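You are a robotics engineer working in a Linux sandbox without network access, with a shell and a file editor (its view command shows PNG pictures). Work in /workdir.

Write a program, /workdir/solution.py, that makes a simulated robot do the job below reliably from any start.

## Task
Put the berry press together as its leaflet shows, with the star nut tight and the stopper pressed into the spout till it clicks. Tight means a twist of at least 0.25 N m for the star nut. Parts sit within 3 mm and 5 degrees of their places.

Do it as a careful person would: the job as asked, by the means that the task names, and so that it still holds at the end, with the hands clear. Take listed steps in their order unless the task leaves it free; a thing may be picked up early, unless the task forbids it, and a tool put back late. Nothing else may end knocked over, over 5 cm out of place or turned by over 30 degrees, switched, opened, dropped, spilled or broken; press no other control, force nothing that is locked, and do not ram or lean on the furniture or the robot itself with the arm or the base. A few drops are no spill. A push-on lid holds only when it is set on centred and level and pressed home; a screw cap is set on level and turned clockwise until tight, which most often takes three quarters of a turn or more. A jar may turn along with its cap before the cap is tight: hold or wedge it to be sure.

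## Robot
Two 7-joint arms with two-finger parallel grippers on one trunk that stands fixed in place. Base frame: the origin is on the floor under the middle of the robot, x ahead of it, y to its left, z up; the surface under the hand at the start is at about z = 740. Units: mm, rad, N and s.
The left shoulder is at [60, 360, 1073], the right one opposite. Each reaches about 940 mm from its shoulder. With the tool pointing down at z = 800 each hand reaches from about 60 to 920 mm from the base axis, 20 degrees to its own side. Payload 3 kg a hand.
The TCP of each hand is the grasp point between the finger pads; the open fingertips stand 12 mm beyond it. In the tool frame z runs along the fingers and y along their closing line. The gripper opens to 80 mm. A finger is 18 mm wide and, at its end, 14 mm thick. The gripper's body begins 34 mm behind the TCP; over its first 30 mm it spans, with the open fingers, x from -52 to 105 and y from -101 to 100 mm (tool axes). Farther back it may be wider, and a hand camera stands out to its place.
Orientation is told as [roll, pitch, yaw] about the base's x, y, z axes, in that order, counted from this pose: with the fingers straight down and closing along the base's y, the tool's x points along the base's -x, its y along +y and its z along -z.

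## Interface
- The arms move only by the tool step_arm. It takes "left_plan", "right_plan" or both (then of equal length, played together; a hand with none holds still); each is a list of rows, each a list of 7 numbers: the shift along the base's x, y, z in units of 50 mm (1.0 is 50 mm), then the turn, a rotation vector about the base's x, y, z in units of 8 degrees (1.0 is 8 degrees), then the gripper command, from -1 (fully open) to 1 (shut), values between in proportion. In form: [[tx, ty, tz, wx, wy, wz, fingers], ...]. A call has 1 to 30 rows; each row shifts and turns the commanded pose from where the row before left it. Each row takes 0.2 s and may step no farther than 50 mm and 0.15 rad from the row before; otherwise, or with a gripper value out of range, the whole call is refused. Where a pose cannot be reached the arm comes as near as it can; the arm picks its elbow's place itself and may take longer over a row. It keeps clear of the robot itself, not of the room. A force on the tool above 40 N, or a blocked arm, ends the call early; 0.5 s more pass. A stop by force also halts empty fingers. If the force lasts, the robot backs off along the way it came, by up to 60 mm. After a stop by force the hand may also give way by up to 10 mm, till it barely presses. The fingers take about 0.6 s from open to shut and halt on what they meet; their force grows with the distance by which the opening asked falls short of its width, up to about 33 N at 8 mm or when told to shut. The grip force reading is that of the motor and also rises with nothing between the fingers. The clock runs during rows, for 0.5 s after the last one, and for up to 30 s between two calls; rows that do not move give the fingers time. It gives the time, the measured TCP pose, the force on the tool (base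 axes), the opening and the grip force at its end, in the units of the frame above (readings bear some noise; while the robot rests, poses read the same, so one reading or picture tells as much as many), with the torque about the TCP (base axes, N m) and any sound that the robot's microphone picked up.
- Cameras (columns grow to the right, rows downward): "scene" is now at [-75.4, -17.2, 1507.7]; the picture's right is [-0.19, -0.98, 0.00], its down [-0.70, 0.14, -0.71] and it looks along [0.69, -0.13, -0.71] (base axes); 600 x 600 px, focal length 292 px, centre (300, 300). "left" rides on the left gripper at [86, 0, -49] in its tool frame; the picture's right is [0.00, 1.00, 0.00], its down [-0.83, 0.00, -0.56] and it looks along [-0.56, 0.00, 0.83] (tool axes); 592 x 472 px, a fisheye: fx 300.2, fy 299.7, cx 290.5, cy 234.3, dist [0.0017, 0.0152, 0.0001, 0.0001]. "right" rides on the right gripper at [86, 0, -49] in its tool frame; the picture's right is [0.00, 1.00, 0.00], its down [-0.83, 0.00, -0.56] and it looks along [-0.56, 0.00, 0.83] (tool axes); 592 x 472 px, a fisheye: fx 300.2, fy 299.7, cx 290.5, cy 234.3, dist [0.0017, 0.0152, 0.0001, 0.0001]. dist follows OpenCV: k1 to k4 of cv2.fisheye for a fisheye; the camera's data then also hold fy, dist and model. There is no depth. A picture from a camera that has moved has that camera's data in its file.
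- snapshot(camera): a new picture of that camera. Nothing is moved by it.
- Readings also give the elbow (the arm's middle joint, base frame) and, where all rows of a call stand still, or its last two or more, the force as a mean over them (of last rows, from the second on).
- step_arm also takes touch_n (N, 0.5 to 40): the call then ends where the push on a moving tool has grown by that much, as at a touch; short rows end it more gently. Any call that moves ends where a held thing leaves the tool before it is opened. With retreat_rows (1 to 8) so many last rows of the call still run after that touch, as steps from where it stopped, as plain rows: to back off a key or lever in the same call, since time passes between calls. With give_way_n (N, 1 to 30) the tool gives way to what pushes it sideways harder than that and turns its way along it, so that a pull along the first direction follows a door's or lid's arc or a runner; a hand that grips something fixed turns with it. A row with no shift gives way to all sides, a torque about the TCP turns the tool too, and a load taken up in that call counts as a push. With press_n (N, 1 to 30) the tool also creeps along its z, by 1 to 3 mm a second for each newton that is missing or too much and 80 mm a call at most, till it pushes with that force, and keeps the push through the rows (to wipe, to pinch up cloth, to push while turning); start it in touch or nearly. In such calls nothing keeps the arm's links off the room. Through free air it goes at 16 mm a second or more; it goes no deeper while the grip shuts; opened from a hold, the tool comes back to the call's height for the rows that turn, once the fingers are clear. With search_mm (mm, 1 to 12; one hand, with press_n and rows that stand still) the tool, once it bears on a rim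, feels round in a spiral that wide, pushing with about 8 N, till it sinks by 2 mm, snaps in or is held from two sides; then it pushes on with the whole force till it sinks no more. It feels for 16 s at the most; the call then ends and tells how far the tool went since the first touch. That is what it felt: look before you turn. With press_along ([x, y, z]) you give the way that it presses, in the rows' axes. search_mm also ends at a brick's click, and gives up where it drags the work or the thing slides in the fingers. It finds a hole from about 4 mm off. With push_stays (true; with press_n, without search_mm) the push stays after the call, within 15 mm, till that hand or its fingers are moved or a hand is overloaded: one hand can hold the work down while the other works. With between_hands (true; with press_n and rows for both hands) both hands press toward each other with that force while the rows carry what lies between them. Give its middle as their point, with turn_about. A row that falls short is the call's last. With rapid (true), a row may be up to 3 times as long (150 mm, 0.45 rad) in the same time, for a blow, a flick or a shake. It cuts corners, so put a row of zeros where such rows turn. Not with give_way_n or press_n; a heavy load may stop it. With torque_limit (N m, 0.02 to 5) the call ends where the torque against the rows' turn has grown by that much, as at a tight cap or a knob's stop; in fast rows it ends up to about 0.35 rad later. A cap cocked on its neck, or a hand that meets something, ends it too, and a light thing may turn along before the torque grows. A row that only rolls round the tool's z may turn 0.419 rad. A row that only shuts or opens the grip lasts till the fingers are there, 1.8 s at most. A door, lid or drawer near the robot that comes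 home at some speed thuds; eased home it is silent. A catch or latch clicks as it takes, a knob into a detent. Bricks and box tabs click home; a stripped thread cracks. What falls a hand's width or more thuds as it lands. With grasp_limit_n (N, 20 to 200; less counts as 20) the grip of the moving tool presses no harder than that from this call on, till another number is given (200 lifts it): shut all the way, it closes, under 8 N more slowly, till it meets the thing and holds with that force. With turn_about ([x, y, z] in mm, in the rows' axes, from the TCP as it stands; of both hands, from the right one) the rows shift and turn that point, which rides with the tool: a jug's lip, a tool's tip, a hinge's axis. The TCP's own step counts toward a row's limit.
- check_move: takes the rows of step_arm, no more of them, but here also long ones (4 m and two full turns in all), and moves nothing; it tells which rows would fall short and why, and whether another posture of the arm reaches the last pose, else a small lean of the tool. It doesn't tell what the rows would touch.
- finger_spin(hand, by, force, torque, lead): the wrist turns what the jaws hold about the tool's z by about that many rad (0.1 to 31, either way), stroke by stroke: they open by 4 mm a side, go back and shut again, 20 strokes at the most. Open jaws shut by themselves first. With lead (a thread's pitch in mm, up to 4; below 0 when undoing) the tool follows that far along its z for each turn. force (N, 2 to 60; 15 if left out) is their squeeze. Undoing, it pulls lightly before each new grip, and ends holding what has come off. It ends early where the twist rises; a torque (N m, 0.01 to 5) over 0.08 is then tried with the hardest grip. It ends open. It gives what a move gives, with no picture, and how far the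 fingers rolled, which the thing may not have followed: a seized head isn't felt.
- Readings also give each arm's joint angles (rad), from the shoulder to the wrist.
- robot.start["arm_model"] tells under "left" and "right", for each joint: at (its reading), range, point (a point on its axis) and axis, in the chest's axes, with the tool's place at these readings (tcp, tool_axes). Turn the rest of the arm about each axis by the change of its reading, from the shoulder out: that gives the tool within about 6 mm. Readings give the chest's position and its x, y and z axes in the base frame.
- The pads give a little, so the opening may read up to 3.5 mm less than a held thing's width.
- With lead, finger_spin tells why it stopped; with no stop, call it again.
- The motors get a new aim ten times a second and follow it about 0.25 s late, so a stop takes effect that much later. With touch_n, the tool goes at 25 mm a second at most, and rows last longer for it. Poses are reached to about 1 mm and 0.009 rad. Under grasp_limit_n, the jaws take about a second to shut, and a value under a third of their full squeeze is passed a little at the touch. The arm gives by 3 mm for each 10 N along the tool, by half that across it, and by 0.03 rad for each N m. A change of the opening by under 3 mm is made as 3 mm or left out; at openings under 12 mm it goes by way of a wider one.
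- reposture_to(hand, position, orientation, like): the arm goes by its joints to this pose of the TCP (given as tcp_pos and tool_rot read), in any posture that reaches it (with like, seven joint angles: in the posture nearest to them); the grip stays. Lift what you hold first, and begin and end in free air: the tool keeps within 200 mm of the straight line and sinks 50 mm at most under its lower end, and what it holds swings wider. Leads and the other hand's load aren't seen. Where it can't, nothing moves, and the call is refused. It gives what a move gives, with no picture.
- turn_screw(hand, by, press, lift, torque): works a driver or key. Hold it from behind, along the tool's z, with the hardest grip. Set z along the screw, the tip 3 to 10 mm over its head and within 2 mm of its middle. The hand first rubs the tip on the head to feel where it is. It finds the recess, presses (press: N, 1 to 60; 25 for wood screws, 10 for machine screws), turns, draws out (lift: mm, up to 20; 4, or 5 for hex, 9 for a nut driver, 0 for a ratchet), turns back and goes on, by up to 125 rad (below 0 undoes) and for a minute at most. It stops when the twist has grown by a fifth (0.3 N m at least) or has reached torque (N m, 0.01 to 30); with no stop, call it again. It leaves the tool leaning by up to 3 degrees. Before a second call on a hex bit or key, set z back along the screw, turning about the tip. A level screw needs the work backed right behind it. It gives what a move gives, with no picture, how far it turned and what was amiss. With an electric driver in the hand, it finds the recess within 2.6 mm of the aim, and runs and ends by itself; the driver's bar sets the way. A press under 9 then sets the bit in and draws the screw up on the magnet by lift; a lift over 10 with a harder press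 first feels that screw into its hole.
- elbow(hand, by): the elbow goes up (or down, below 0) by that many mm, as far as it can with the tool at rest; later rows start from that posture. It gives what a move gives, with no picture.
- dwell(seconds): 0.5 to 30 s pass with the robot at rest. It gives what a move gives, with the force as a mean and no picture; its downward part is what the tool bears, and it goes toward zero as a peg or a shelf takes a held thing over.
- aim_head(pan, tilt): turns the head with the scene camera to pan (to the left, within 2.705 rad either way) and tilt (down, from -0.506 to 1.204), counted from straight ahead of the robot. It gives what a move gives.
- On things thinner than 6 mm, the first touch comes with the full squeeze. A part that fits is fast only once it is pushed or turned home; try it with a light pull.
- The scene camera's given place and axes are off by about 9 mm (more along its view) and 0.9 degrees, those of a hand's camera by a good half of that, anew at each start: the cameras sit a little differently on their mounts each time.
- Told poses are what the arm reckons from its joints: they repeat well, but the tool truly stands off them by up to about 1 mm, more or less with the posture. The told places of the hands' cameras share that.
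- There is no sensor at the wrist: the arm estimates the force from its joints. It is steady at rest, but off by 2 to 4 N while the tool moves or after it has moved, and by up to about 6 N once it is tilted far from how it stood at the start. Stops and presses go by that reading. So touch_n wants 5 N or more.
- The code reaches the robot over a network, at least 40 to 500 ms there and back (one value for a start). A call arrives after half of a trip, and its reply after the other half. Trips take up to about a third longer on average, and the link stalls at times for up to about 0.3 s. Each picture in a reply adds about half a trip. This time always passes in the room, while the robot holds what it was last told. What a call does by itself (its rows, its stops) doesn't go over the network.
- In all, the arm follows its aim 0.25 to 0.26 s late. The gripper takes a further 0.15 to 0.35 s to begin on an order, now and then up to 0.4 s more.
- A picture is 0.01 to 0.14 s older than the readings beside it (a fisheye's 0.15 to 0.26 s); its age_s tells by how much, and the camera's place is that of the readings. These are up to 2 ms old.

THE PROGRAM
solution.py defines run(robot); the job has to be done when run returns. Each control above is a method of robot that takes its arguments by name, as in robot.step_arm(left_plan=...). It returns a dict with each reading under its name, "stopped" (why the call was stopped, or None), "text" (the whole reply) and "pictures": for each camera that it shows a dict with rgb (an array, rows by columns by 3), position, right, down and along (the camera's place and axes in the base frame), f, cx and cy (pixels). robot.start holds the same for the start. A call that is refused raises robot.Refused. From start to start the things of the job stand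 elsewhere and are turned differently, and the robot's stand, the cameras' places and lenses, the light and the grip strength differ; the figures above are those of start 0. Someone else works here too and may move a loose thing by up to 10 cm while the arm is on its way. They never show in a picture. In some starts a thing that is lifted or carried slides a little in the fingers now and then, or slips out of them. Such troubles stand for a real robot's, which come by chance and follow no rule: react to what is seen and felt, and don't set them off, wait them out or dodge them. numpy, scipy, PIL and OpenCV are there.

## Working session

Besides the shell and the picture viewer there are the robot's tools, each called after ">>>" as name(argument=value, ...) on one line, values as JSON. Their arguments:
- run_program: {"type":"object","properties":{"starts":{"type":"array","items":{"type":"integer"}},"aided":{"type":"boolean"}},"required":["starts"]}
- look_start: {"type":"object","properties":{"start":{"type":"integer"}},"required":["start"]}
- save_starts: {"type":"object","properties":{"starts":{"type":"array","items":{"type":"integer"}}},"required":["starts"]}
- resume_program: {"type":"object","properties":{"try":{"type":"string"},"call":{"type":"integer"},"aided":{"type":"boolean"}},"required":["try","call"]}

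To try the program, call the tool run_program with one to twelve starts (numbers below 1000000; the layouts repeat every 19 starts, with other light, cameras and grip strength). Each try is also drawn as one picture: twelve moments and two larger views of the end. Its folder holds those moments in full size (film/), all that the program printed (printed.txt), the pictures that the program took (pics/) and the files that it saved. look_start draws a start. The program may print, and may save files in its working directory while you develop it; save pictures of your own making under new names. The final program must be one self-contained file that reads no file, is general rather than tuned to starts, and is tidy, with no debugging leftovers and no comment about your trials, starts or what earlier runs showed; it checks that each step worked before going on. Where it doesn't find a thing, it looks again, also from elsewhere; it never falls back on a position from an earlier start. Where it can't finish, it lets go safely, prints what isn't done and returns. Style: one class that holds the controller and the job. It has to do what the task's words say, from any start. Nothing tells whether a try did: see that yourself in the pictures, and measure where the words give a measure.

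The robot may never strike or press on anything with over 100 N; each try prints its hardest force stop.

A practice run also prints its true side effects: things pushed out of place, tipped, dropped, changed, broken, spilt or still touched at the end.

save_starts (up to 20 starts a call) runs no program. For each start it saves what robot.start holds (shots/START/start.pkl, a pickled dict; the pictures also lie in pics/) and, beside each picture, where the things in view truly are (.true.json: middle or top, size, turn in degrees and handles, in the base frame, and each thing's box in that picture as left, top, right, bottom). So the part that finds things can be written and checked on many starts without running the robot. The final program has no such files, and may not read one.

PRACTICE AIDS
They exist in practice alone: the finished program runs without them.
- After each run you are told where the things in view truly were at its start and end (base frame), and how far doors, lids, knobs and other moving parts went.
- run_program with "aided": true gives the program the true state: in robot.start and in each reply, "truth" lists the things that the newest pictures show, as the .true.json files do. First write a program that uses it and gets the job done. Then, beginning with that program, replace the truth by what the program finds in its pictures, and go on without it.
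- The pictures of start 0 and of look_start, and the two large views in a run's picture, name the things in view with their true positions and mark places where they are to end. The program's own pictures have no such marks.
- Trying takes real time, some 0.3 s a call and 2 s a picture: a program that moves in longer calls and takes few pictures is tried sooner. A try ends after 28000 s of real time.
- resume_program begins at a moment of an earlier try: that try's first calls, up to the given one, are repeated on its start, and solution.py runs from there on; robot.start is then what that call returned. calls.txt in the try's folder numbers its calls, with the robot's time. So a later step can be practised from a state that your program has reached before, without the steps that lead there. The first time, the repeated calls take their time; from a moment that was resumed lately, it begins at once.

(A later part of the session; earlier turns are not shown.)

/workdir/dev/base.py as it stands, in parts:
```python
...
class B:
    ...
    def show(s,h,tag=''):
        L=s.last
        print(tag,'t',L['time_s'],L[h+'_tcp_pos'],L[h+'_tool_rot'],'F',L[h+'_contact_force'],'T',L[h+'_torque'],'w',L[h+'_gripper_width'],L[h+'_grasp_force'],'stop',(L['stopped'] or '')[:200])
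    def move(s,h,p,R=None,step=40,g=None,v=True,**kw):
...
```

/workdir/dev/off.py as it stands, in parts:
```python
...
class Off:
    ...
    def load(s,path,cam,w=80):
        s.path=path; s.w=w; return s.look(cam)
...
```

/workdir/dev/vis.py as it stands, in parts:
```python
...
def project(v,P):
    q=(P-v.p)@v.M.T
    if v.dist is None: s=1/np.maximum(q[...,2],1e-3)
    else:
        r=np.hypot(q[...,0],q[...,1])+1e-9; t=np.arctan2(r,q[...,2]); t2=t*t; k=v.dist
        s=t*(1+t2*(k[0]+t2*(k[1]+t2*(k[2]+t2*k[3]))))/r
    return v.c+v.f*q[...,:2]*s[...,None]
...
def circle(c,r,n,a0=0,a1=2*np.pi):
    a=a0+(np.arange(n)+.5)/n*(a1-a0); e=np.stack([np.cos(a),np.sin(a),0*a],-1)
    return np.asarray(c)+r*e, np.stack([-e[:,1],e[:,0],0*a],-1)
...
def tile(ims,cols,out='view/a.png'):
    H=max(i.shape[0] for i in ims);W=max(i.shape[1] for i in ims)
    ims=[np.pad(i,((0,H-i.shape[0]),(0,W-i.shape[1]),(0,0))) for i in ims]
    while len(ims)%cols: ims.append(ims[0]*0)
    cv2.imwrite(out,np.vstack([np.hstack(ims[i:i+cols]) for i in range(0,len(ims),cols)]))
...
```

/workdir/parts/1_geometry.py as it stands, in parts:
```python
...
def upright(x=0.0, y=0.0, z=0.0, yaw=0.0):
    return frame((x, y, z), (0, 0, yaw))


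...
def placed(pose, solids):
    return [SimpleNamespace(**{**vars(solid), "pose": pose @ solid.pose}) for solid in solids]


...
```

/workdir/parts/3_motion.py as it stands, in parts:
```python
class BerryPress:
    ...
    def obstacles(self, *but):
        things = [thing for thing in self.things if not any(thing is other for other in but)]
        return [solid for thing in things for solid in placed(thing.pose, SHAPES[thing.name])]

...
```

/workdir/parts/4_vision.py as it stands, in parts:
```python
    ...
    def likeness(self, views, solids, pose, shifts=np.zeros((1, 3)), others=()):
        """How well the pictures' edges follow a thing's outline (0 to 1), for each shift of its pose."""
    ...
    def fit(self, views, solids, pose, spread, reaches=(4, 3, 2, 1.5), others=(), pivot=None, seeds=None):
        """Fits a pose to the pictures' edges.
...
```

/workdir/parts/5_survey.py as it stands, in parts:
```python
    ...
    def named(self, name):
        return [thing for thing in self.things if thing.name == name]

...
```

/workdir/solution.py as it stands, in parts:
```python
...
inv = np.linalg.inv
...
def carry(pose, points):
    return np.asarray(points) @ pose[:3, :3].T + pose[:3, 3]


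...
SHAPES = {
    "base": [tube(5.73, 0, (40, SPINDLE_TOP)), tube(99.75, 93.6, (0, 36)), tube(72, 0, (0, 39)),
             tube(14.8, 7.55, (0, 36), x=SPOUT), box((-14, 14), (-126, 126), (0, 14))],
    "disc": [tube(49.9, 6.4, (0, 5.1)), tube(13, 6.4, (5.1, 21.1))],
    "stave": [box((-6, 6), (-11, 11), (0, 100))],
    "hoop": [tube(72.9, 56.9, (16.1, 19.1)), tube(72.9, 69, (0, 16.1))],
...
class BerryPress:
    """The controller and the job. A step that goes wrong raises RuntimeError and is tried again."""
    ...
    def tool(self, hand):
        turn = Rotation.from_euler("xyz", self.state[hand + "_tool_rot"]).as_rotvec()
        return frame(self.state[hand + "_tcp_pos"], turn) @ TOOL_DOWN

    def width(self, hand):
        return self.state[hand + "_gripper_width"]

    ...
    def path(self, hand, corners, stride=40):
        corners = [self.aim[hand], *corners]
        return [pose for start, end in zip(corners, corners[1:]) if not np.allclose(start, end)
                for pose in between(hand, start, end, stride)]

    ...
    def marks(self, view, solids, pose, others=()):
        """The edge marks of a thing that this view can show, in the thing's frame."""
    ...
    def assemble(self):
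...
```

```bash
cd /workdir && cat parts/6_handling.py parts/7_job.py
```

```text
    # ------------------------------------------------------------------ handling

    def room_for(self, tool, opening, *but):
        """How far the hand stays from everything at this pose."""
        points = carry(tool, skin(gripper(opening), 8))
        return min(clearance(self.obstacles(*but), points).min(), clearance(placed(self.bench, ROOM), points).min() + 5)

    def plan_grip(self, thing, pitches, hands=HANDS):
        """The hand and tool pose that take a thing best, or None."""
        height, offset, _, opening = GRIPS[thing.name]
        yaws, beneath = np.arange(0, 360, 15) * DEG, []
        if thing.name == "washer" and thing.pose[2, 3] > TABLE + 8:
            beneath = self.named("block")
            yaws = yaw_of(beneath[0].pose) + np.array([0, -8, 8, 180, 172, 188]) * DEG
        options = []
        for hand in hands:
            for yaw in yaws:
                for pitch in pitches:
                    tool = upright(*thing.pose[:3, 3], yaw) @ tool_at((0, -offset, height), 0, pitch * DEG)
                    if in_reach(hand, tool) and in_reach(hand, raised(tool, 60)):
                        room = self.room_for(tool, opening, thing, *beneath)
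                        cost = (norm(tool[:3, 3] - SHOULDERS[hand]) / 30 + 3 * abs(winding(hand, tool)[1] - 0.7)
                                + abs(pitch) / 3 - 2 * min(room, 20))
                        options += [(cost, hand, tool)] if room > 4 else []
        return min(options, key=lambda option: option[0])[1:] if options else None

    def approach(self, thing, pitches):
        """Hovers over a thing and looks at it there, following it if it has been moved."""
        for _ in range(4):
            plan = self.plan_grip(thing, pitches)
            if not plan:
                return None
            (hand, tool), before = plan, thing.pose
            self.use(hand)
            self.opening[hand] = GRIPS[thing.name][3]
            self.travel(hand, at_least(raised(tool, 32), TABLE + 75))
            if not (self.find([self.look(hand)], thing, before[:3, 3], (90, 90))
                    or self.find([self.view_of(hand, before[:3, 3], 300, winding(hand, tool)[0], -15 * DEG)],
                                 thing, before[:3, 3], (220, 220))):
                raise RuntimeError(f"the {thing.name} is not where it was")
            if apart(before, thing.pose) < 6:
                return hand, frame(thing.pose[:3, 3] - before[:3, 3]) @ tool
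            if thing.name == "washer":
                self.see_block([self.look(hand)], thing)
        raise RuntimeError(f"the {thing.name} does not stay in place")

    def grasp(self, hand, thing, tool):
        """Comes down on a thing, shuts the fingers and notes how it lies in them."""
        width = GRIPS[thing.name][2]
        self.move(hand, raised(tool, 24), stride=10)
        if not self.feel(hand, tool, 12, 8) and apart(self.aim[hand], tool) > 2:
            raise RuntimeError(f"the hand met something over the {thing.name}")
        self.grip(hand, 0)
        if abs(self.width(hand) + 0.8 - width) > 3:
            raise RuntimeError(f"the fingers missed the {thing.name}")
        view = self.look(hand)
        pose = view.tool @ inv(tool) @ thing.pose
        pose = upright(*pose[:2, 3], thing.pose[2, 3], yaw_of(pose))
        pose = self.fit([view], SHAPES[thing.name], pose, (1, 1, 0, 0, 0, 2 * (thing.name in ("nut", "stave"))),
                        others=self.obstacles(thing))
        self.load = SimpleNamespace(hand=hand, thing=thing, pose=inv(view.tool) @ pose, bias=np.eye(4))
        self.load.bias = inv(self.see_load(view)) @ self.load.pose
        thing.slot = None

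    def see_load(self, view):
        """The pose of the held thing in the tool frame, as this picture shows it."""
        solids, others = SHAPES[self.load.thing.name], self.obstacles(self.load.thing)
        pose = view.tool @ self.load.pose @ inv(self.load.bias)
        pose = self.fit([view], solids, pose, (2, 0.7, 2, 1.5, 3, 0), (4, 3, 2, 1.5, 1.5), others, view.tool)
        if self.likeness([view], solids, pose, others=others)[0] < 0.3:
            raise RuntimeError(f"the {self.load.thing.name} has shifted in the fingers")
        return inv(view.tool) @ pose @ self.load.bias

    def take(self, name, pitch=0):
        """Picks up a part with the tool at this pitch, first fetching it nearer if need be."""
        if not self.loose(name):
            raise RuntimeError(f"the {name} is not in sight")
        thing = min(self.loose(name), key=lambda thing: apart(thing.pose, self.bench))
        for _ in range(3):
            found = self.approach(thing, [pitch])
            if found:
                self.grasp(found[0], thing, found[1])
                return found[0]
            found = self.approach(thing, [0, 10, 20, -15, -25, -35, -42])
            if not found:
                break
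            self.grasp(found[0], thing, found[1])
            self.put_down()
        raise RuntimeError(f"no hand can get at the {name}")

    def release(self):
        load, self.load = self.load, None
        self.grip(load.hand, GRIPS[load.thing.name][3])
        return load.thing

    def put_down(self):
        """Sets the held thing down on a free place of the table."""
        hand, thing = self.load.hand, self.load.thing
        now = self.aim[hand] @ self.load.pose
        places = carry(self.bench, grid(range(-160, 200, 30), range(-480, 481, 30), 0).reshape(-1, 3))
        room = clearance(self.obstacles(thing), places + 3 * UP) - max(solid.half[0] for solid in SHAPES[thing.name])
        cost = norm(places - now[:3, 3], axis=1) / 8 - np.minimum(room, 110)
        cost += np.abs(norm(places - SHOULDERS[hand], axis=1) - 600) / 6
        for place in places[np.argsort(cost)[:40]]:
            for turn in (0, 45, -45, 90, -90, 180):
                pose = upright(*place, yaw_of(now) + turn * DEG)
                tool = pose @ inv(self.load.pose)
                if in_reach(hand, tool) and self.room_for(tool, GRIPS[thing.name][3], thing) > 8:
                    self.travel(hand, raised(tool, 10))
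                    self.feel(hand, tool, 8, 6)
                    self.release().pose = pose
                    self.move(hand, raised(self.aim[hand], 60))
                    return
        raise RuntimeError(f"there is no room to put the {thing.name} down")

    def present(self, seats, lift):
        """Brings the held thing over its seat, of which seats lists the turns, the best first.

        Returns the seat chosen and the picture taken there, by which the grip is measured anew.
        """
        hand, thing = self.load.hand, self.load.thing
        seats = [seat for seat in seats if in_reach(hand, raised(seat, lift) @ inv(self.load.pose))]
        if not seats:
            raise RuntimeError(f"the {hand} hand cannot reach the place of the {thing.name}")
        self.travel(hand, raised(seats[0], lift) @ inv(self.load.pose))
        view = self.look(hand)
        self.load.pose = self.see_load(view)
        return seats[0], view

    def turned(self, pose, yaws):
        """A round part's seat, turned so that the tool that holds the part comes to these yaws."""
        held = yaw_of(inv(self.load.pose) @ TOOL_DOWN)
        return [pose @ upright(yaw=yaw * DEG - held) for yaw in yaws]

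    def tool_for(self, pose):
        """The tool pose that brings the held thing to this pose."""
        return pose @ inv(self.load.pose)

    def enter(self, mouth, depth, touch):
        """Lowers the held thing from just over a mouth into it, feeling about if it lands on the rim."""
        hand = self.load.hand
        shifts = [0, *(1.3 * np.exp(1j * k * np.pi / 3) for k in (0, 3, 1, 4, 2, 5)),
                  *(2.6 * np.exp(1j * k * np.pi / 5) for k in range(10))]
        for shift in shifts:
            tool = frame((shift.real, shift.imag, 0)) @ self.tool_for(mouth)
            self.move(hand, raised(tool, 3), stride=6)
            if self.feel(hand, raised(tool, -depth), 7, touch) or self.aim[hand][2, 3] < tool[2, 3] - 3.5:
                return
            self.move(hand, at_least(self.aim[hand], tool[2, 3] + 3))
        raise RuntimeError(f"the {self.load.thing.name} does not go into its place")

    def sits(self, view, thing, seat):
        """Tells whether the picture shows the thing in its seat, and notes it if so."""
        solids, others = SHAPES[thing.name], self.obstacles(thing)
        poses = [seat @ upright(yaw=yaw * DEG) for yaw in range(0, 60, 5 if thing.name == "nut" else 60)]
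        pose = self.scan([view], solids, poses, lattice(1, 1, 1, 2), others)
        pose = self.fit([view], solids, pose, (0.7, 0.7, 2, 1, 1, 0), (3, 2, 1.5), others)
        thing.pose = seat
        thing.seated = (apart(pose, seat) < 2.5 and tilt_of(pose) < 3 * DEG
                        and self.likeness([view], solids, pose, others=others)[0] > 0.3)
        return thing.seated

    def confirm(self, hand, thing, seat):
        if not self.sits(self.look(hand), thing, seat):
            raise RuntimeError(f"the {thing.name} does not sit in its place")

    # ------------------------------------------------------------------ the job

    def onto_spindle(self, name):
        hand = self.take(name)
        top, _ = self.present(self.turned(raised(self.base[hand], SPINDLE_TOP), (0, -30, 30)), 8)
        self.enter(top, 8, 11)
        return hand, top

    def slide_on(self, name, height):
        """Threads a part on the spindle, lowers it as far as the palm allows and lets it slide home."""
        hand, top = self.onto_spindle(name)
        seat = raised(top, height - SPINDLE_TOP)
        lowest = max(self.tool_for(seat)[2, 3] + 4 * (name == "washer") + 1, top[2, 3] - 30)
        self.feel(hand, raised(self.aim[hand], lowest - self.aim[hand][2, 3]), 15, 12)
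        self.confirm(hand, self.release(), seat)

    def take_stave(self):
        rack = self.named("rack")[0]
        options = []
        for hand in HANDS:
            if all(in_reach(hand, tool_at(carry(self.bench @ socket, 130 * UP))) for socket in SOCKETS):
                for stave in self.loose("stave"):
                    for yaw in (0, np.pi):
                        grip = upright(yaw=yaw) @ tool_at((-1, 0, GRIPS["stave"][0]))
                        if stave.slot is not None and in_reach(hand, stave.pose @ grip):
                            cost = (200 * abs(winding(hand, stave.pose @ grip)[1] - 0.7) + 3 * (inv(grip) @ inv(stave.slot))[0, 3]
                                    + norm(rack.pose[:3, 3] - SHOULDERS[hand]) + apart(stave.pose, self.bench) / 2)
                            options.append((cost, hand, stave, grip))
        if not options:
            raise RuntimeError("no stave is in reach")
        _, hand, stave, grip = min(options, key=lambda option: option[0])
        self.use(hand)
        self.opening[hand] = GRIPS["stave"][3]
        self.travel(hand, raised(stave.pose @ grip, 30))
        self.see_rack([self.look(hand)], 4)
        self.grasp(hand, stave, stave.pose @ grip)
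        return hand

    def set_stave(self, number):
        """Starts a stave in its socket and lets it down the last bit, as the fingers do not fit between staves."""
        hand = self.take_stave()
        seat = self.base[hand] @ SOCKETS[number]
        seats = sorted((seat, seat @ upright(yaw=np.pi)), key=lambda seat: -apart(self.tool_for(seat) @ CAMERA, self.bench))
        outside = in_reach(hand, self.tool_for(seats[0]))
        seat, _ = self.present(seats[not outside:], 26 if outside else 100)
        self.enter(raised(seat, 18), 6.5, 9)
        stave = self.release()
        if not outside:
            self.move(hand, raised(self.aim[hand], 80))
        self.confirm(hand, stave, seat)

    def set_hoop(self):
        """Brings the hoop down till the palm nears the spindle and lets it settle on the staves."""
        hand = self.take("hoop")
        seat, _ = self.present(self.turned(raised(self.base[hand], 106), (0, -30, 30, 180)), 40)
        tool = self.tool_for(seat)
        self.feel(hand, at_least(tool, TABLE + SPINDLE_TOP - 31.5), 12, 8)
        self.confirm(hand, self.release(), seat)

    def screw_nut(self):
        hand, top = self.onto_spindle("nut")
        self.feel(hand, raised(self.aim[hand], -10), 5, 6)
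        nut, self.load = self.load.thing, None
        for _ in range(8):
            self.send("finger_spin", hand=hand, by=31, force=20, torque=0.5, lead=1.75)
            self.follow(hand, self.tool(hand))
            self.opening[hand] = GRIPS["nut"][3]
            if self.state["stopped"]:
                break
        if "twist" not in (self.state["stopped"] or ""):
            raise RuntimeError("the nut does not get tight")
        self.confirm(hand, nut, raised(self.base[hand], 162))

    def press_stopper(self):
        """Stands the stopper in the spout and presses on its top, leaning out to clear the hoop."""
        hand = self.take("stopper", 20)
        seat, _ = self.present(self.turned(self.base[hand] @ upright(SPOUT, 0, 25), (0, -10, 10)), 18)
        self.enter(raised(seat, 11), 7, 7)
        stopper = self.release()
        self.move(hand, raised(self.aim[hand], 28), stride=10)
        self.grip(hand, 0)
        tips = self.base[hand] @ tool_at((SPOUT + 4.4, 0, 66), 0, 20 * DEG)
        self.move(hand, raised(tips, 8), stride=10)
        self.feel(hand, raised(tips, -2), 5, 5)
        self.sounds = []
        for _ in range(16):
            if not self.play(hand, [raised(self.aim[hand], -1)]) or self.sounds:
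                break
        self.move(hand, raised(tips, 15), stride=5)
        if not any("snap" in sound or "click" in sound for sound in self.sounds[-1:]):
            raise RuntimeError("the stopper did not click")
        self.opening[hand] = GRIPS["stopper"][3]
        self.move(hand, raised(tips, 25), stride=5)
        self.confirm(hand, stopper, seat)

    def steps(self):
        return [
            ("finding the parts", self.get_ready),
            ("the drain disc", lambda: self.slide_on("disc", 40)),
            *((f"stave {count + 1}", lambda count=count: self.set_stave(count)) for count in range(12)),
            ("the hoop", self.set_hoop),
            ("the plunger", lambda: self.slide_on("plunger", 61)),
            ("the first spacer", lambda: self.slide_on("spacer", 113)),
            ("the second spacer", lambda: self.slide_on("spacer", 135)),
            ("the washer", lambda: self.slide_on("washer", 157)),
            ("the star nut", self.screw_nut),
            ("the stopper", self.press_stopper),
        ]

    def assemble(self):
        for label, step in self.steps():
            try:
                step()
            except RuntimeError as trouble:
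                print(f"{label}: {trouble}")
                for camera in (*HANDS, "scene"):
                    self.look(camera)
                return
        for hand in HANDS:
            self.park(hand)
        print("The press is put together.")


def run(robot):
    BerryPress(robot).assemble()
```

```bash
cd /workdir && cat dev/off.py && ls runs/017_start0 runs/017_start0/pics | head -80 && tail -30 runs/017_start0/calls.txt && cat runs/017_start0/printed.txt
```

```text
import sys,json,pickle,time,glob; sys.path.insert(0,'dev')
import numpy as np, cv2
np.set_printoptions(suppress=True,linewidth=200,precision=2)
src=''.join(open('parts/'+f).read() for f in ('1_geometry.py','2_models.py'))+'''
class Off:
    def __init__(s):
        s.mount={c:np.eye(4) for c in ('left','right','scene')}; s.light={c:np.full(3,150.) for c in s.mount}; s.bench=upright(560,0,TABLE); s.robot=s; s.w=80
    def width(s,h): return s.w
    def snapshot(s,camera):
        c=json.load(open(s.path.replace('.png','.json'))); c['rgb']=cv2.imread(s.path)[:,:,::-1].copy(); return {'pictures':{camera:c}}
    def load(s,path,cam,w=80):
        s.path=path; s.w=w; return s.look(cam)
'''+open('parts/4_vision.py').read()
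exec(src)
def xyz(p): return np.r_[p[:3,3],yaw_of(p)/DEG]
def draw(o,v,items,s=3,pad=15,gain=1.0,others=(),full=False):
    uv=np.concatenate([o.project(v,carry(p,o.marks(v,so,p,others)[:,:3])) for so,p in items]) if items else np.zeros((0,2))
    if full or not len(uv): lo=np.zeros(2,int); hi=np.array(v.image.shape[1::-1])
    else: lo=np.maximum(uv.min(0)-pad,0).astype(int); hi=np.minimum(uv.max(0)+pad,v.image.shape[1::-1]).astype(int)
    im=v.image*(0.75+0.25*v.mask[...,None])
    im=(255*np.clip(im[lo[1]:hi[1],lo[0]:hi[0],::-1]/200.*gain,0,1)**.8).astype(np.uint8)
    if s>20: s=s/max(im.shape[:2])
    im=cv2.resize(im,None,fx=s,fy=s,interpolation=cv2.INTER_CUBIC)
    for p in (uv-lo+.5)*s-.5: cv2.circle(im,tuple(int(round(x*4)) for x in p),4,(255,255,0),-1,cv2.LINE_AA,2)
    return cv2.rotate(im,cv2.ROTATE_180) if v.camera!='scene' else im
from vis import tile
runs/017_start0:
calls.txt
film
film.png
log.pkl
pics
printed.txt
solution.py

runs/017_start0/pics:
000_left.json
000_left.png
000_right.json
000_right.png
000_scene.json
000_scene.png
007_scene.json
007_scene.png
010_left.json
010_left.png
014_left.json
014_left.png
018_left.json
018_left.png
022_left.json
022_left.png
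026_left.json
026_left.png
029_left.json
029_left.png
035_right.json
035_right.png
039_right.json
039_right.png
043_right.json
043_right.png
047_right.json
047_right.png
051_right.json
051_right.png
054_right.json
054_right.png
059_right.json
059_right.png
065_right.json
065_right.png
069_right.json
069_right.png
076_right.json
076_right.png
081_left.json
081_left.png
087_left.json
087_left.png
091_left.json
091_left.png
097_left.json
097_left.png
100_left.json
100_left.png
106_left.json
106_left.png
110_left.json
110_left.png
115_left.json
115_left.png
119_left.json
119_left.png
124_left.json
124_left.png
128_left.json
128_left.png
133_left.json
133_left.png
137_left.json
137_left.png
142_left.json
142_left.png
146_left.json
146_left.png
148 285.9 s step_arm
149 288.2 s step_arm
150 289.4 s step_arm
151 290.7 s step_arm
152 293.0 s step_arm
153 294.3 s step_arm
154 295.5 s step_arm
155 297.8 s step_arm
156 299.0 s step_arm
157 300.2 s step_arm
158 302.6 s step_arm
159 303.9 s step_arm
160 305.1 s step_arm
161 307.3 s step_arm
162 308.6 s step_arm
163 309.8 s step_arm
164 312.1 s step_arm
165 313.3 s step_arm
166 314.6 s step_arm
167 316.9 s step_arm
168 318.1 s step_arm
169 319.3 s step_arm
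170 321.6 s step_arm
171 322.9 s step_arm
172 324.2 s dwell
173 324.5 s snapshot
174 326.0 s dwell
175 326.5 s snapshot
176 328.1 s dwell
177 328.4 s snapshot
stave 4: the stave does not go into its place
```

```bash
cd /workdir && cat > dev/replay.py <<'EOF'
"""replay: from replay import *; m,bp,rb=setup('017_start0',cur=False); bp.assemble()"""
import sys,json,pickle,time,glob,types,os; sys.path.insert(0,'/workdir/dev')
import numpy as np, cv2
np.set_printoptions(suppress=True,linewidth=200,precision=2)
from vis import tile
class End(BaseException): pass
class Rob:
    class Refused(Exception): pass
    def __init__(s,run):
        s.dir='/workdir/runs/'+run; s.log=pickle.load(open(s.dir+'/log.pkl','rb')); s.start=s.log[0][2]; s.n=0; s.stop=10**9
    def __getattr__(s,name):
        def call(**kw):
            s.n+=1
            if s.n>=len(s.log) or s.n>s.stop: raise End()
            nm,k,r=s.log[s.n]
            if nm!=name: print('DIVERGED at',s.n,name,'vs',nm); raise End()
            if 'refused' in r: raise s.Refused(r['refused'])
            if name=='snapshot':
                c=kw['camera']; r=dict(r); p=dict(r['pictures'][c]); p['rgb']=cv2.imread(f'{s.dir}/pics/{s.n:03d}_{c}.png')[:,:,::-1].copy(); r['pictures']={c:p}
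            return r
        return call
def module(src):
    m=types.ModuleType('sol'); exec(src,m.__dict__); return m
def cur(): return module(''.join(open(f).read() for f in sorted(glob.glob('/workdir/parts/[1-9]_*.py'))))
def setup(run,current=False):
    m=cur() if current else module(open(f'/workdir/runs/{run}/solution.py').read())
    rb=Rob(run); return m,m.BerryPress(rb),rb
def go(bp):
    try: bp.assemble()
    except End: pass
def hook(bp,name,after):
    f=getattr(bp,name)
    def g(*a,**k):
        r=f(*a,**k); after(r,*a,**k); return r
    setattr(bp,name,g)
def six(p):
    from scipy.spatial.transform import Rotation
    return np.r_[p[:3,3],Rotation.from_matrix(p[:3,:3]).as_rotvec()*180/np.pi]
def draw(m,o,v,items,s=3,pad=15,gain=1.0,others=(),full=False,label=None,dots=True):
    uv=np.concatenate([o.project(v,m.carry(p,o.marks(v,so,p,others)[:,:3])) for so,p in items]) if items else np.zeros((0,2))
    if full or not len(uv): lo=np.zeros(2,int); hi=np.array(v.image.shape[1::-1])
    else: lo=np.maximum(uv.min(0)-pad,0).astype(int); hi=np.minimum(uv.max(0)+pad,v.image.shape[1::-1]).astype(int)
    im=v.image*(0.75+0.25*v.mask[...,None])
    im=(255*np.clip(im[lo[1]:hi[1],lo[0]:hi[0],::-1]/200.*gain,0,1)**.8).astype(np.uint8)
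    if s>20: s=s/max(im.shape[:2])
    im=cv2.resize(im,None,fx=s,fy=s,interpolation=cv2.INTER_CUBIC)
    if dots:
        for p in (uv-lo+.5)*s-.5: cv2.circle(im,tuple(int(round(x*4)) for x in p),4,(255,255,0),-1,cv2.LINE_AA,2)
    im=cv2.rotate(im,cv2.ROTATE_180) if v.camera!='scene' else im
    if label: im=np.ascontiguousarray(im); cv2.putText(im,str(label),(3,14),0,.5,(0,0,255),1,cv2.LINE_AA)
    return im
def calls(rb,a,b,hand=None):
    for i in range(a,min(b,len(rb.log))):
        nm,k,r=rb.log[i]
        if nm in('snapshot','dwell'): continue
        h=hand or k.get('hand') or ('left' if 'left_plan' in k else 'right')
        if 'refused' in r: print(i,nm,r); continue
        print(i,nm[:5],h[0],len(k.get(h+'_plan',[])),k.get('touch_n',''),np.array(r[h+'_tcp_pos']),np.array(r[h+'_tool_rot'])*180/np.pi,'F',np.array(r[h+'_contact_force']),'w',r[h+'_gripper_width'],(r['stopped'] or '')[:30],[t for t in r['text'].splitlines() if t.startswith('heard')] or '')
EOF
grep -n "def tile" -A12 dev/vis.py
cat > dev/r1.py <<'EOF'
from replay import *
m,bp,rb=setup('017_start0')
ims=[]
def sl(r,view):
    L=bp.load
    print(rb.n,'see_load',L.thing.name,six(m.inv(m.TOOL_DOWN)@r),'bias',six(L.bias),'world',six(view.tool@r))
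    if L.thing.name=='stave': ims.append(draw(m,bp,view,[(m.SHAPES['stave'],view.tool@r@m.inv(L.bias))],s=330,pad=30,label=rb.n))
hook(bp,'see_load',sl)
hook(bp,'sits',lambda r,v,t,s: print(rb.n,'sits',r))
hook(bp,'calibrate',lambda r,h,v: print(rb.n,h,six(bp.base[h]),six(bp.mount[h])))
t=time.time(); go(bp); print(time.time()-t)
tile(ims,4)
calls(rb,134,152)
EOF
python3 dev/r1.py
```

```text
53:def tile(ims,cols,out='view/a.png'):
54-    H=max(i.shape[0] for i in ims);W=max(i.shape[1] for i in ims)
55-    ims=[np.pad(i,((0,H-i.shape[0]),(0,W-i.shape[1]),(0,0))) for i in ims]
56-    while len(ims)%cols: ims.append(ims[0]*0)
57-    cv2.imwrite(out,np.vstack([np.hstack(ims[i:i+cols]) for i in range(0,len(ims),cols)]))
58-def plan_view(v,c,z,half,res):
59-    g=np.arange(-half,half+1e-6,res); X,Y=np.meshgrid(c[0]+g,c[1]+g,indexing='ij')
60-    return sample(v.img,project(v,np.stack([X,Y,np.full_like(X,z)],-1))),g[ WARN:0@1.040] global loadsave.cpp:275 findDecoder imread_('/workdir/runs/017_start0/pics/006_scene.png'): can't open/read file: check file path/integrity
Traceback (most recent call last):
  File "/workdir/dev/r1.py", line 11, in <module>
    t=time.time(); go(bp); print(time.time()-t)
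                   ~~^^^^
  File "/workdir/dev/replay.py", line 29, in go
    try: bp.assemble()
         ~~~~~~~~~~~^^
  File "<string>", line 996, in assemble
  File "<string>", line 657, in get_ready
  File "<string>", line 409, in look
  File "/workdir/dev/replay.py", line 19, in call
    c=kw['camera']; r=dict(r); p=dict(r['pictures'][c]); p['rgb']=cv2.imread(f'{s.dir}/pics/{s.n:03d}_{c}.png')[:,:,::-1].copy(); r['pictures']={c:p}
                                                                  ~~~~~~~~~~~~~~~~~~~~~~~~~~~~~~~~~~~~~~~~~~~~~^^^^^^^^^^
TypeError: 'NoneType' object is not subscriptable
```

```bash
cd /workdir && head -14 runs/017_start0/calls.txt; python3 -c "
import pickle
l=pickle.load(open('runs/017_start0/log.pkl','rb')); print(len(l)); print([(i,x[0]) for i,x in enumerate(l[:14])])"; sed -i 's/{s.n:03d}_{c}/{s.n+1:03d}_{c}/' dev/replay.py; python3 dev/r1.py
```

```text
1 0.9 s step_arm
2 3.6 s step_arm
3 4.7 s step_arm
4 7.0 s step_arm
5 8.3 s dwell
6 8.6 s snapshot
7 10.9 s step_arm
8 12.3 s dwell
9 12.6 s snapshot
10 15.4 s step_arm
11 16.7 s dwell
12 17.1 s snapshot
13 20.6 s step_arm
14 21.9 s dwell
178
[(0, 'start'), (1, 'step_arm'), (2, 'step_arm'), (3, 'step_arm'), (4, 'step_arm'), (5, 'dwell'), (6, 'snapshot'), (7, 'step_arm'), (8, 'dwell'), (9, 'snapshot'), (10, 'step_arm'), (11, 'dwell'), (12, 'snapshot'), (13, 'step_arm')][ WARN:0@0.789] global loadsave.cpp:275 findDecoder imread_('/workdir/runs/017_start0/pics/013_left.png'): can't open/read file: check file path/integrity
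Traceback (most recent call last):
  File "/workdir/dev/r1.py", line 11, in <module>
    t=time.time(); go(bp); print(time.time()-t)
                   ~~^^^^
  File "/workdir/dev/replay.py", line 29, in go
    try: bp.assemble()
         ~~~~~~~~~~~^^
  File "<string>", line 996, in assemble
  File "<string>", line 661, in get_ready
  File "<string>", line 635, in table_views
  File "<string>", line 402, in view_of
  File "<string>", line 409, in look
  File "/workdir/dev/replay.py", line 19, in call
    c=kw['camera']; r=dict(r); p=dict(r['pictures'][c]); p['rgb']=cv2.imread(f'{s.dir}/pics/{s.n+1:03d}_{c}.png')[:,:,::-1].copy(); r['pictures']={c:p}
                                                                  ~~~~~~~~~~~~~~~~~~~~~~~~~~~~~~~~~~~~~~~~~~~~~~~^^^^^^^^^^
TypeError: 'NoneType' object is not subscriptable
```

```bash
cd /workdir && python3 - <<'EOF'
s=open('dev/replay.py').read()
s=s.replace("s.n=0; s.stop=10**9","s.n=0; s.stop=10**9\n        fs=sorted([f for f in glob.glob(s.dir+'/pics/*.png') if not os.path.basename(f).startswith('000')],key=lambda f:int(os.path.basename(f).split('_')[0])); sn=[i for i,x in enumerate(s.log) if x[0]=='snapshot']; s.pic=dict(zip(sn,fs))\n        if len(fs)!=len(sn): print('pics',len(fs),'snapshots',len(sn))")
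s=s.replace("cv2.imread(f'{s.dir}/pics/{s.n+1:03d}_{c}.png')","cv2.imread(s.pic[s.n])")
open('dev/replay.py','w').write(s)
EOF
python3 dev/r1.py
```

```text
24 left [559.39 -60.09 740.     0.     0.    -0.  ] [ 3.37  2.58  7.2  -0.62 -0.29  0.72]
43 right [559.46 -58.88 740.     0.     0.     0.01] [5.45 4.95 2.8  0.15 0.23 0.07]
51 see_load disc [  0.16   0.37 -22.27   0.14   0.01 -15.  ] bias [0. 0. 0. 0. 0. 0.] world [ 461.72 -235.95  739.98    0.06   -0.03   -0.08]
54 see_load disc [  0.16   0.39 -22.27   0.05   0.04 -15.  ] bias [-0.03  0.    0.02 -0.06  0.03 -0.  ] world [560.12 -58.68 931.59   0.14   0.08 -14.67]
60 sits True
69 see_load stave [   2.91   -0.07 -102.55   -0.17    0.39    0.12] bias [0. 0. 0. 0. 0. 0.] world [621.74 139.   745.55  -0.39   0.75  -8.38]
72 see_load stave [   3.3     0.67 -102.6     0.56   -0.15    0.12] bias [ 0.27  0.45  0.46  0.44 -0.72  0.  ] world [ 618.98  -61.27  787.3     0.16   -0.46 -179.68]
77 sits True
85 see_load stave [   0.94   -0.34 -102.18   -0.33    1.04    0.3 ] bias [0. 0. 0. 0. 0. 0.] world [626.78 178.6  745.71  -0.17   0.87  -8.14]
88 see_load stave [   2.75    0.27 -102.85    0.18    0.32    0.3 ] bias [ 0.88  0.28  0.31  0.23 -0.85 -0.  ] world [ 610.39  -30.94  787.19    0.89   -0.05 -150.24]
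93 sits True
101 see_load stave [   1.46   -0.88 -102.03   -0.6     0.65    0.42] bias [0. 0. 0. 0. 0. 0.] world [632.98 218.25 745.72  -0.46   0.72  -7.82]
104 see_load stave [   2.44   -0.33 -102.41   -0.11    0.42    0.42] bias [ 0.55  0.54  0.29  0.51 -0.68 -0.  ] world [ 589.95   -7.99  786.8     0.66    0.34 -120.18]
109 sits True
117 see_load stave [  -0.32   -0.83 -102.55   -0.59    1.7     0.59] bias [0. 0. 0. 0. 0. 0.] world [637.31 257.94 745.51  -0.47   1.63  -7.4 ]
120 see_load stave [   3.85    0.22 -102.74    0.26   -0.76    0.59] bias [ 2.25  0.61  0.56  0.58 -1.6   0.  ] world [559.31  -1.07 786.54  -0.22  -0.74 -90.05]
stave 4: the stave does not go into its place
30.825271368026733
134 step_ l 7 9 [558.8   1.8 881.9] [ -0.4    0.69 -90.7 ] F [ 0.1 -1.3 -1.4] w 21.1 stopped in row 7 (left hand):  
135 step_ l 2  [558.9   2.6 885.8] [ -0.4    0.69 -90.7 ] F [ 0.3 -1.3 -2.3] w 21.1  
136 step_ l 2  [559.3   3.7 885.6] [ -0.4    0.69 -90.7 ] F [ 0.4 -1.2 -2.2] w 21.1  
137 step_ l 7 9 [559.2   3.6 881.8] [ -0.4    0.69 -90.7 ] F [ 2.  -0.8 -0.9] w 21.1 stopped in row 7 (left hand):  
138 step_ l 2  [558.9   3.8 885.8] [ -0.4    0.69 -90.7 ] F [ 1.1 -0.7 -2.3] w 21.1  
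139 step_ l 2  [560.5   1.8 885.9] [ -0.29   1.2  -90.7 ] F [ 0.5  0.5 -1.9] w 21.1  
140 step_ l 7 9 [560.3   1.3 881.8] [ -0.29   1.2  -90.7 ] F [ 0.6 -0.4 -0.2] w 21.1 stopped in row 7 (left hand):  
141 step_ l 2  [560.2   1.2 885.6] [ -0.29   1.2  -90.7 ] F [-0.8 -0.1 -1.9] w 21.1  
142 step_ l 2  [561.7   2.9 885.6] [ -0.29   0.69 -90.18] F [-0.6 -1.  -1.8] w 21.1  
143 step_ l 7 9 [561.9   2.5 881.9] [ -0.4    0.69 -90.18] F [-0.8 -1.3 -0.7] w 21.1 stopped in row 7 (left hand):  
144 step_ l 2  [561.9   2.5 885.8] [ -0.4    0.69 -90.18] F [-0.5 -0.8 -2.4] w 21.1  
145 step_ l 2  [561.9   3.7 885.6] [  0.11   0.63 -90.7 ] F [ 0.4 -0.8 -2.1] w 21.1  
146 step_ l 7 9 [562.    3.2 881.9] [  0.11   0.63 -90.7 ] F [ 0.9 -1.6 -0.9] w 21.1 stopped in row 7 (left hand):  
147 step_ l 2  [561.8   3.9 885.1] [  0.11   0.63 -90.7 ] F [ 0.9 -1.  -2.7] w 21.1  
148 step_ l 2  [560.2   5.2 885.8] [ -0.4    0.69 -90.7 ] F [ 1.7 -1.4 -2.1] w 21.1  
149 step_ l 7 9 [560.4   5.5 882.2] [ -0.29   0.69 -90.7 ] F [ 1.7 -0.3  0. ] w 21.1 stopped in row 7 (left hand):  
150 step_ l 2  [560.6   5.6 885.3] [ -0.29   0.69 -90.7 ] F [ 0.8 -0.1 -2.4] w 21.1  
151 step_ l 2  [558.7   4.8 885.9] [ -0.29   0.69 -90.7 ] F [ 1.5  0.5 -2. ] w 21.1  
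```

View /workdir/view/a.png

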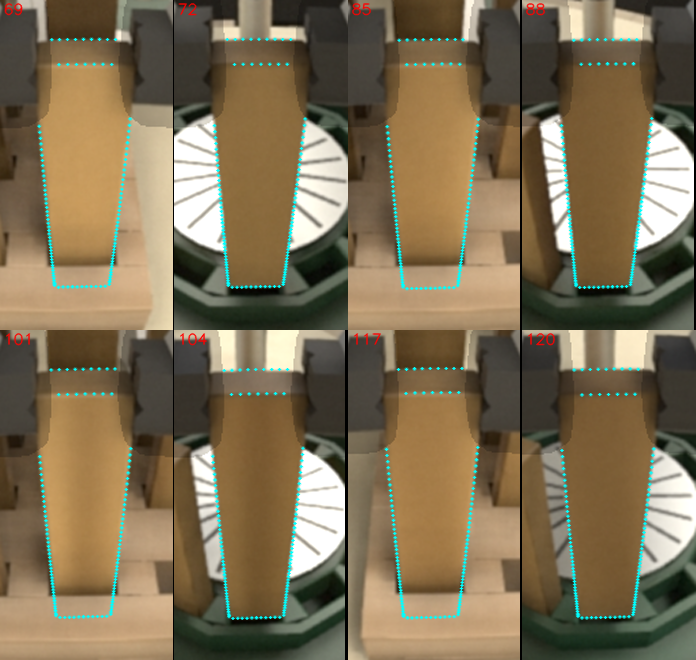

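```bash
cd /workdir && cat > dev/r1.py <<'EOF'
from replay import *
rb=Rob('017_start0')
calls(rb,70,78);calls(rb,86,94);calls(rb,102,110);calls(rb,118,134); calls(rb,169,173)
print(rb.log[123][2]['text'])
ims=[cv2.imread(rb.pic[k]) for k in (120,173)]
cv2.imwrite('view/a.png',np.hstack([cv2.resize(i[60:400,150:440],None,fx=2.2,fy=2.2,interpolation=cv2.INTER_CUBIC) for i in ims]))
EOF
python3 dev/r1.py
```

```text
70 step_ l 26  [622.8 -60.4 890.3] [  -0.17    0.17 -179.91] F [ 0.6 -1.1 -1.4] w 21.1  
73 step_ l 2  [622.9 -60.4 885.4] [ -0.69   0.29 179.62] F [ 0.5 -2.2 -0.2] w 21.1  
74 step_ l 7 9 [622.5 -60.4 875.6] [ -0.69   0.29 179.62] F [-0.4 -1.8 -1.5] w 21.1  
75 step_ l 1  [623.7 -60.3 876. ] [ -0.69   0.17 179.62] F [-0.7 -0.9 -1.1] w 26.0  
86 step_ l 26  [613.3 -29.1 890.1] [   0.4    -0.11 -150.06] F [-0.8 -0.4 -2.6] w 21.1  
89 step_ l 2  [615.  -28.4 885.7] [   0.11   -0.52 -150.63] F [-1.1 -0.7 -3.1] w 21.1  
90 step_ l 7 9 [615.  -28.4 876.2] [   0.11   -0.52 -150.63] F [-0.7 -1.5 -1.3] w 21.1  
91 step_ l 1  [615.  -28.5 876.2] [   0.11   -0.52 -150.63] F [-0.5 -1.4 -1.2] w 26.0  
102 step_ l 22  [591.6  -5.7 889.3] [   0.11    0.11 -120.21] F [-0.2 -1.8 -1.7] w 21.1  
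105 step_ l 2  [592.1  -4.7 885.6] [  -0.23   -0.57 -120.72] F [-0.1 -2.3 -0.7] w 21.1  
106 step_ l 7 9 [592.1  -5.1 875.9] [  -0.11   -0.8  -120.72] F [-1.1 -3.4  0.2] w 21.1  
107 step_ l 1  [592.1  -5.3 875.9] [  -0.11   -0.69 -120.61] F [-0.6 -1.7  0. ] w 26.0  
118 step_ l 19  [559.9   3.1 889.7] [  0.     0.   -90.18] F [-0.7  0.4 -1.9] w 21.1  
121 step_ l 2  [560.6   2.8 886.3] [ -0.4    0.63 -90.7 ] F [-0.8  0.7 -2.5] w 21.1  
122 step_ l 7 9 [560.8   2.2 882.2] [ -0.4    0.63 -90.7 ] F [-0.7  0.5 -2.5] w 21.1 stopped in row 7 (left hand):  
123 step_ l 2  [561.1   2.2 885.3] [ -0.4    0.63 -90.7 ] F [-0.8  0.1 -4.3] w 21.1  
124 step_ l 2  [561.1   3.4 886. ] [ -0.4    0.63 -90.7 ] F [-1.5 -0.3 -4.4] w 21.1  
125 step_ l 7 9 [561.3   2.7 882. ] [ -0.4    0.69 -90.7 ] F [-1.5 -0.6 -2.5] w 21.1 stopped in row 7 (left hand):  
126 step_ l 2  [560.7   2.6 885.5] [ -0.23   1.09 -90.18] F [-0.5 -0.4 -3.5] w 21.1  
127 step_ l 2  [557.8   2.6 886. ] [ -0.23   1.09 -90.18] F [ 0.2 -0.1 -3.8] w 21.1  
128 step_ l 7 9 [558.2   2.5 882. ] [ -0.23   1.09 -90.18] F [-1.2 -0.5 -2.3] w 21.1 stopped in row 7 (left hand):  
129 step_ l 2  [558.    2.4 885.1] [ -0.23   1.09 -90.18] F [-0.7 -0.7 -3.4] w 21.1  
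130 step_ l 2  [559.6   3.5 885.2] [  0.17   0.52 -90.81] F [-1.7 -0.8 -2. ] w 21.1  
131 step_ l 7 9 [560.2   2.7 882. ] [  0.17   0.52 -90.7 ] F [-1.6 -0.5 -1.4] w 21.1 stopped in row 7 (left hand):  
132 step_ l 2  [559.5   3.4 885.1] [  0.17   0.52 -90.7 ] F [-1.8 -1.  -2. ] w 21.1  
133 step_ l 2  [558.4   2.6 886.2] [ -0.29   0.57 -90.81] F [-0.6 -0.8 -1.9] w 21.1  
169 step_ l 2  [561.4   1.4 885.3] [ -0.11   0.69 -90.53] F [-1.2 -0.4 -1.6] w 21.3  
170 step_ l 7 9 [561.4   1.  881.4] [ -0.11   0.69 -90.53] F [ 0.1 -0.4 -1.1] w 21.3 stopped in row 7 (left hand):  
171 step_ l 2  [561.5   1.  885.4] [  0.     0.69 -90.53] F [ 0.3  0.1 -3.2] w 21.3  
time_s: 246.1
left_tcp_pos: [561.1, 2.2, 885.3]
left_tool_rot: [-0.007, 0.011, -1.583]
left_contact_force: [-0.8, 0.1, -4.3]
left_torque: [0.19, -0.04, 0.07]
left_gripper_width: 21.1
left_grasp_force: 33.4
left_joint angles: [0.45, 0.454, 0.18, 1.957, -0.122, 0.752, -0.881]
left_elbow: [244.1, 254.9, 1320.8]
right_tcp_pos: [360.5, -381.4, 1119.7]
right_tool_rot: [-0.005, -0.002, -0.002]
right_contact_force: [0.0, -0.4, -0.2]
right_torque: [0.19, 0.06, -0.1]
right_gripper_width: 43.7
right_grasp_force: 0.1
right_joint angles: [0.545, -0.951, -0.473, 2.649, -0.391, 1.401, 0.326]
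right_elbow: [-103.8, -502.9, 1316.2]
left joints allow a turn about the tool's z of: [3.316, -3.665]
chest position: [0.1, 0.1, 1073.2]
chest axes: [[1.0, 0.0, 0.0], [0.0, 1.0, 0.0], [0.0, 0.0, 1.0]]
head pan, tilt: [-0.192, 0.789]
```

View /workdir/view/a.png

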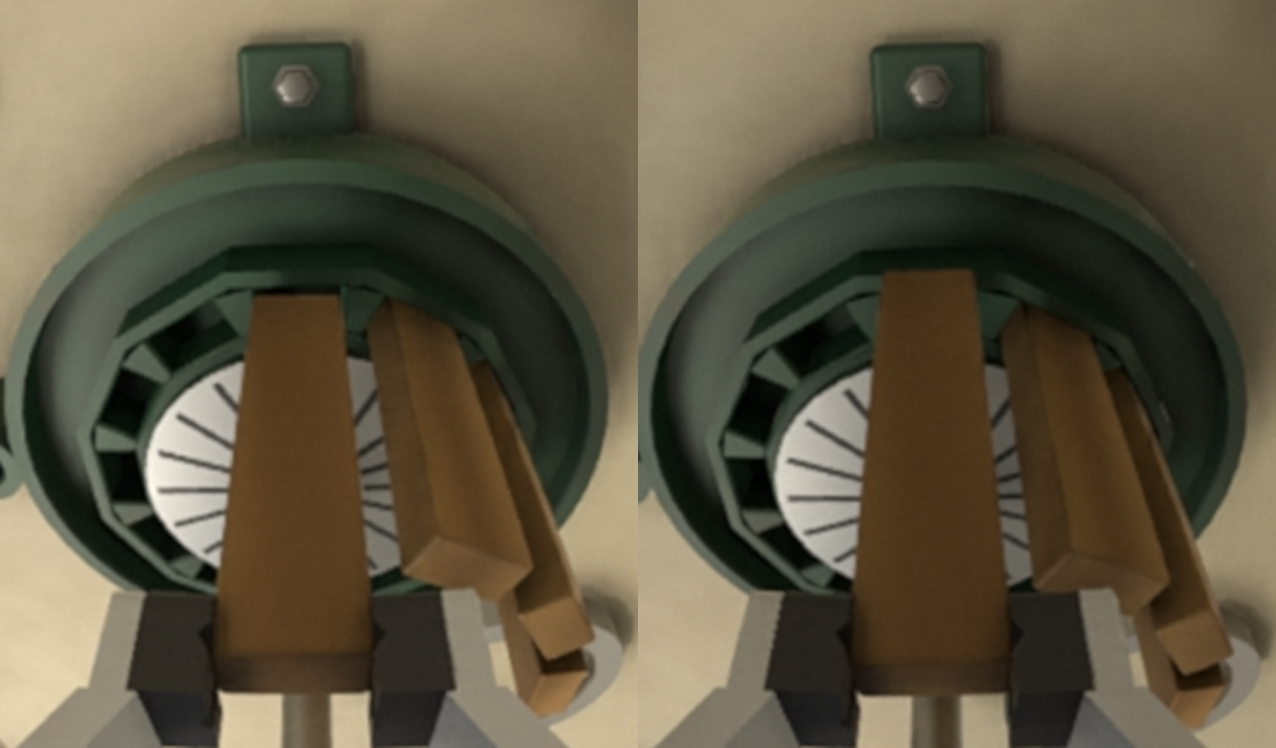

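```bash
cd /workdir
python3 -c "
import json,glob
f=sorted(glob.glob('shots/0/pics/*.true.json'))[0]; d=json.load(open(f)); print(json.dumps(d)[:900])"
cat > dev/r1.py <<'EOF'
from replay import *
m,bp,rb=setup('017_start0')
def sl(r,view):
    L=bp.load
    if L.thing.name!='stave' or view.tool[2,3]<870: return
    b=bp.base['left']; oth=bp.obstacles(bp.named('base')[0],L.thing)+m.placed(view.tool@r,m.SHAPES['stave'])
    for sp in ((1,1,0,0,0,0),(1,1,1,0,0,.5),(1,1,1,.3,.3,.5)):
        p=bp.fit([view],m.SHAPES['base'],b,sp,(2,1.5,1.5),oth)
        print(rb.n,'base',six(m.inv(b)@p),bp.likeness([view],m.SHAPES['base'],p,others=oth))
    pose=view.tool@m.inv(m.TOOL_DOWN)@m.upright(1,0,-102)
    for sp in ((2,.7,0,1.5,3,0),(2,.7,2,1.5,3,0)):
        p=bp.fit([view],m.SHAPES['stave'],pose,sp,(4,3,2,1.5,1.5),bp.obstacles(L.thing),view.tool)
        print('   stave',six(m.inv(m.TOOL_DOWN)@m.inv(view.tool)@p),six(p),bp.likeness([view],m.SHAPES['stave'],p,others=bp.obstacles(L.thing)))
hook(bp,'see_load',sl)
go(bp)
EOF
python3 dev/r1.py
```

```text
{"time_s": 0.0, "things": [{"name": "oak stave", "centre": [639.0, 258.0, 796.0], "size": [22.0, 12.0, 100.0], "yaw": -98.0, "tilt": 0, "foot_top_z": [746.0, 846.0], "box": [302, 139, 327, 173]}, {"name": "oak stave", "centre": [633.0, 219.0, 796.0], "size": [22.0, 12.0, 100.0], "yaw": -98.0, "tilt": 0, "foot_top_z": [746.0, 846.0], "box": [269, 135, 290, 169]}, {"name": "oak stave", "centre": [627.0, 179.0, 796.0], "size": [22.0, 12.0, 100.0], "yaw": -98.0, "tilt": 0, "foot_top_z": [746.0, 846.0], "box": [233, 131, 261, 164]}, {"name": "oak stave", "centre": [622.0, 140.0, 796.0], "size": [22.0, 12.0, 100.0], "yaw": -98.0, "tilt": 0, "foot_top_z": [746.0, 846.0], "box": [196, 128, 231, 162]}, {"name": "oak stave", "centre": [681.0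, 252.0, 796.0], "size": [22.0, 12.0, 100.0], "yaw": -98.0, "tilt": 0, "foot_top_z": [746.0, 846.0], "box": [298, 167, 320, 206]}, {"name": "oak stave", "centr
72 base [-0.24 -0.58  0.    0.    0.   -0.  ] [0.78]
72 base [-0.26 -0.58 -0.07  0.    0.    0.03] [0.78]
72 base [-0.24 -0.59 -0.07  0.   -0.02  0.03] [0.78]
   stave [   2.55    0.33 -101.99    0.18   -0.33    0.  ] [ 619.73  -60.92  787.92   -0.11    0.14 -179.8 ] [0.54]
   stave [   2.98    0.24 -102.92    0.13    0.41    0.  ] [ 619.3   -60.83  786.99    1.05    0.22 -179.79] [0.61]
88 base [-0.26 -0.29  0.    0.    0.   -0.  ] [0.76]
88 base [-0.21 -0.27  0.17  0.    0.    0.21] [0.76]
88 base [-0.17 -0.24  0.17  0.06 -0.03  0.16] [0.76]
   stave [   1.4    -0.03 -102.     -0.14    0.24   -0.  ] [ 611.42  -30.02  788.04    0.67    0.34 -150.54] [0.58]
   stave [   1.84   -0.02 -103.03   -0.05    1.03   -0.  ] [ 611.04  -30.24  787.      1.75    0.5  -150.54] [0.63]
104 base [ 0.06 -0.24  0.    0.    0.   -0.  ] [0.76]
104 base [ 0.06 -0.24 -0.02  0.    0.    0.05] [0.76]
104 base [ 0.07 -0.21 -0.02  0.03 -0.    0.06] [0.76]
   stave [   1.62   -0.89 -102.     -0.64    0.76   -0.  ] [ 589.88   -7.01  787.22    0.7     1.1  -120.6 ] [0.6]
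   stave [   1.93   -0.89 -102.73   -0.61    0.98    0.  ] [ 589.73   -7.27  786.48    0.95    1.21 -120.59] [0.63]
120 base [-0.24 -0.1   0.    0.    0.   -0.  ] [0.75]
120 base [-0.24 -0.1  -0.05  0.    0.    0.1 ] [0.75]
120 base [-0.22 -0.06 -0.02  0.04 -0.03  0.12] [0.75]
   stave [   1.08   -0.4  -102.     -0.31    0.04   -0.  ] [558.72   1.71 787.29  -0.04   0.33 -90.64] [0.55]
   stave [   1.58   -0.45 -103.16   -0.32    0.74   -0.  ] [558.66   1.22 786.12   0.5    0.89 -90.64] [0.59]
stave 4: the stave does not go into its place
```

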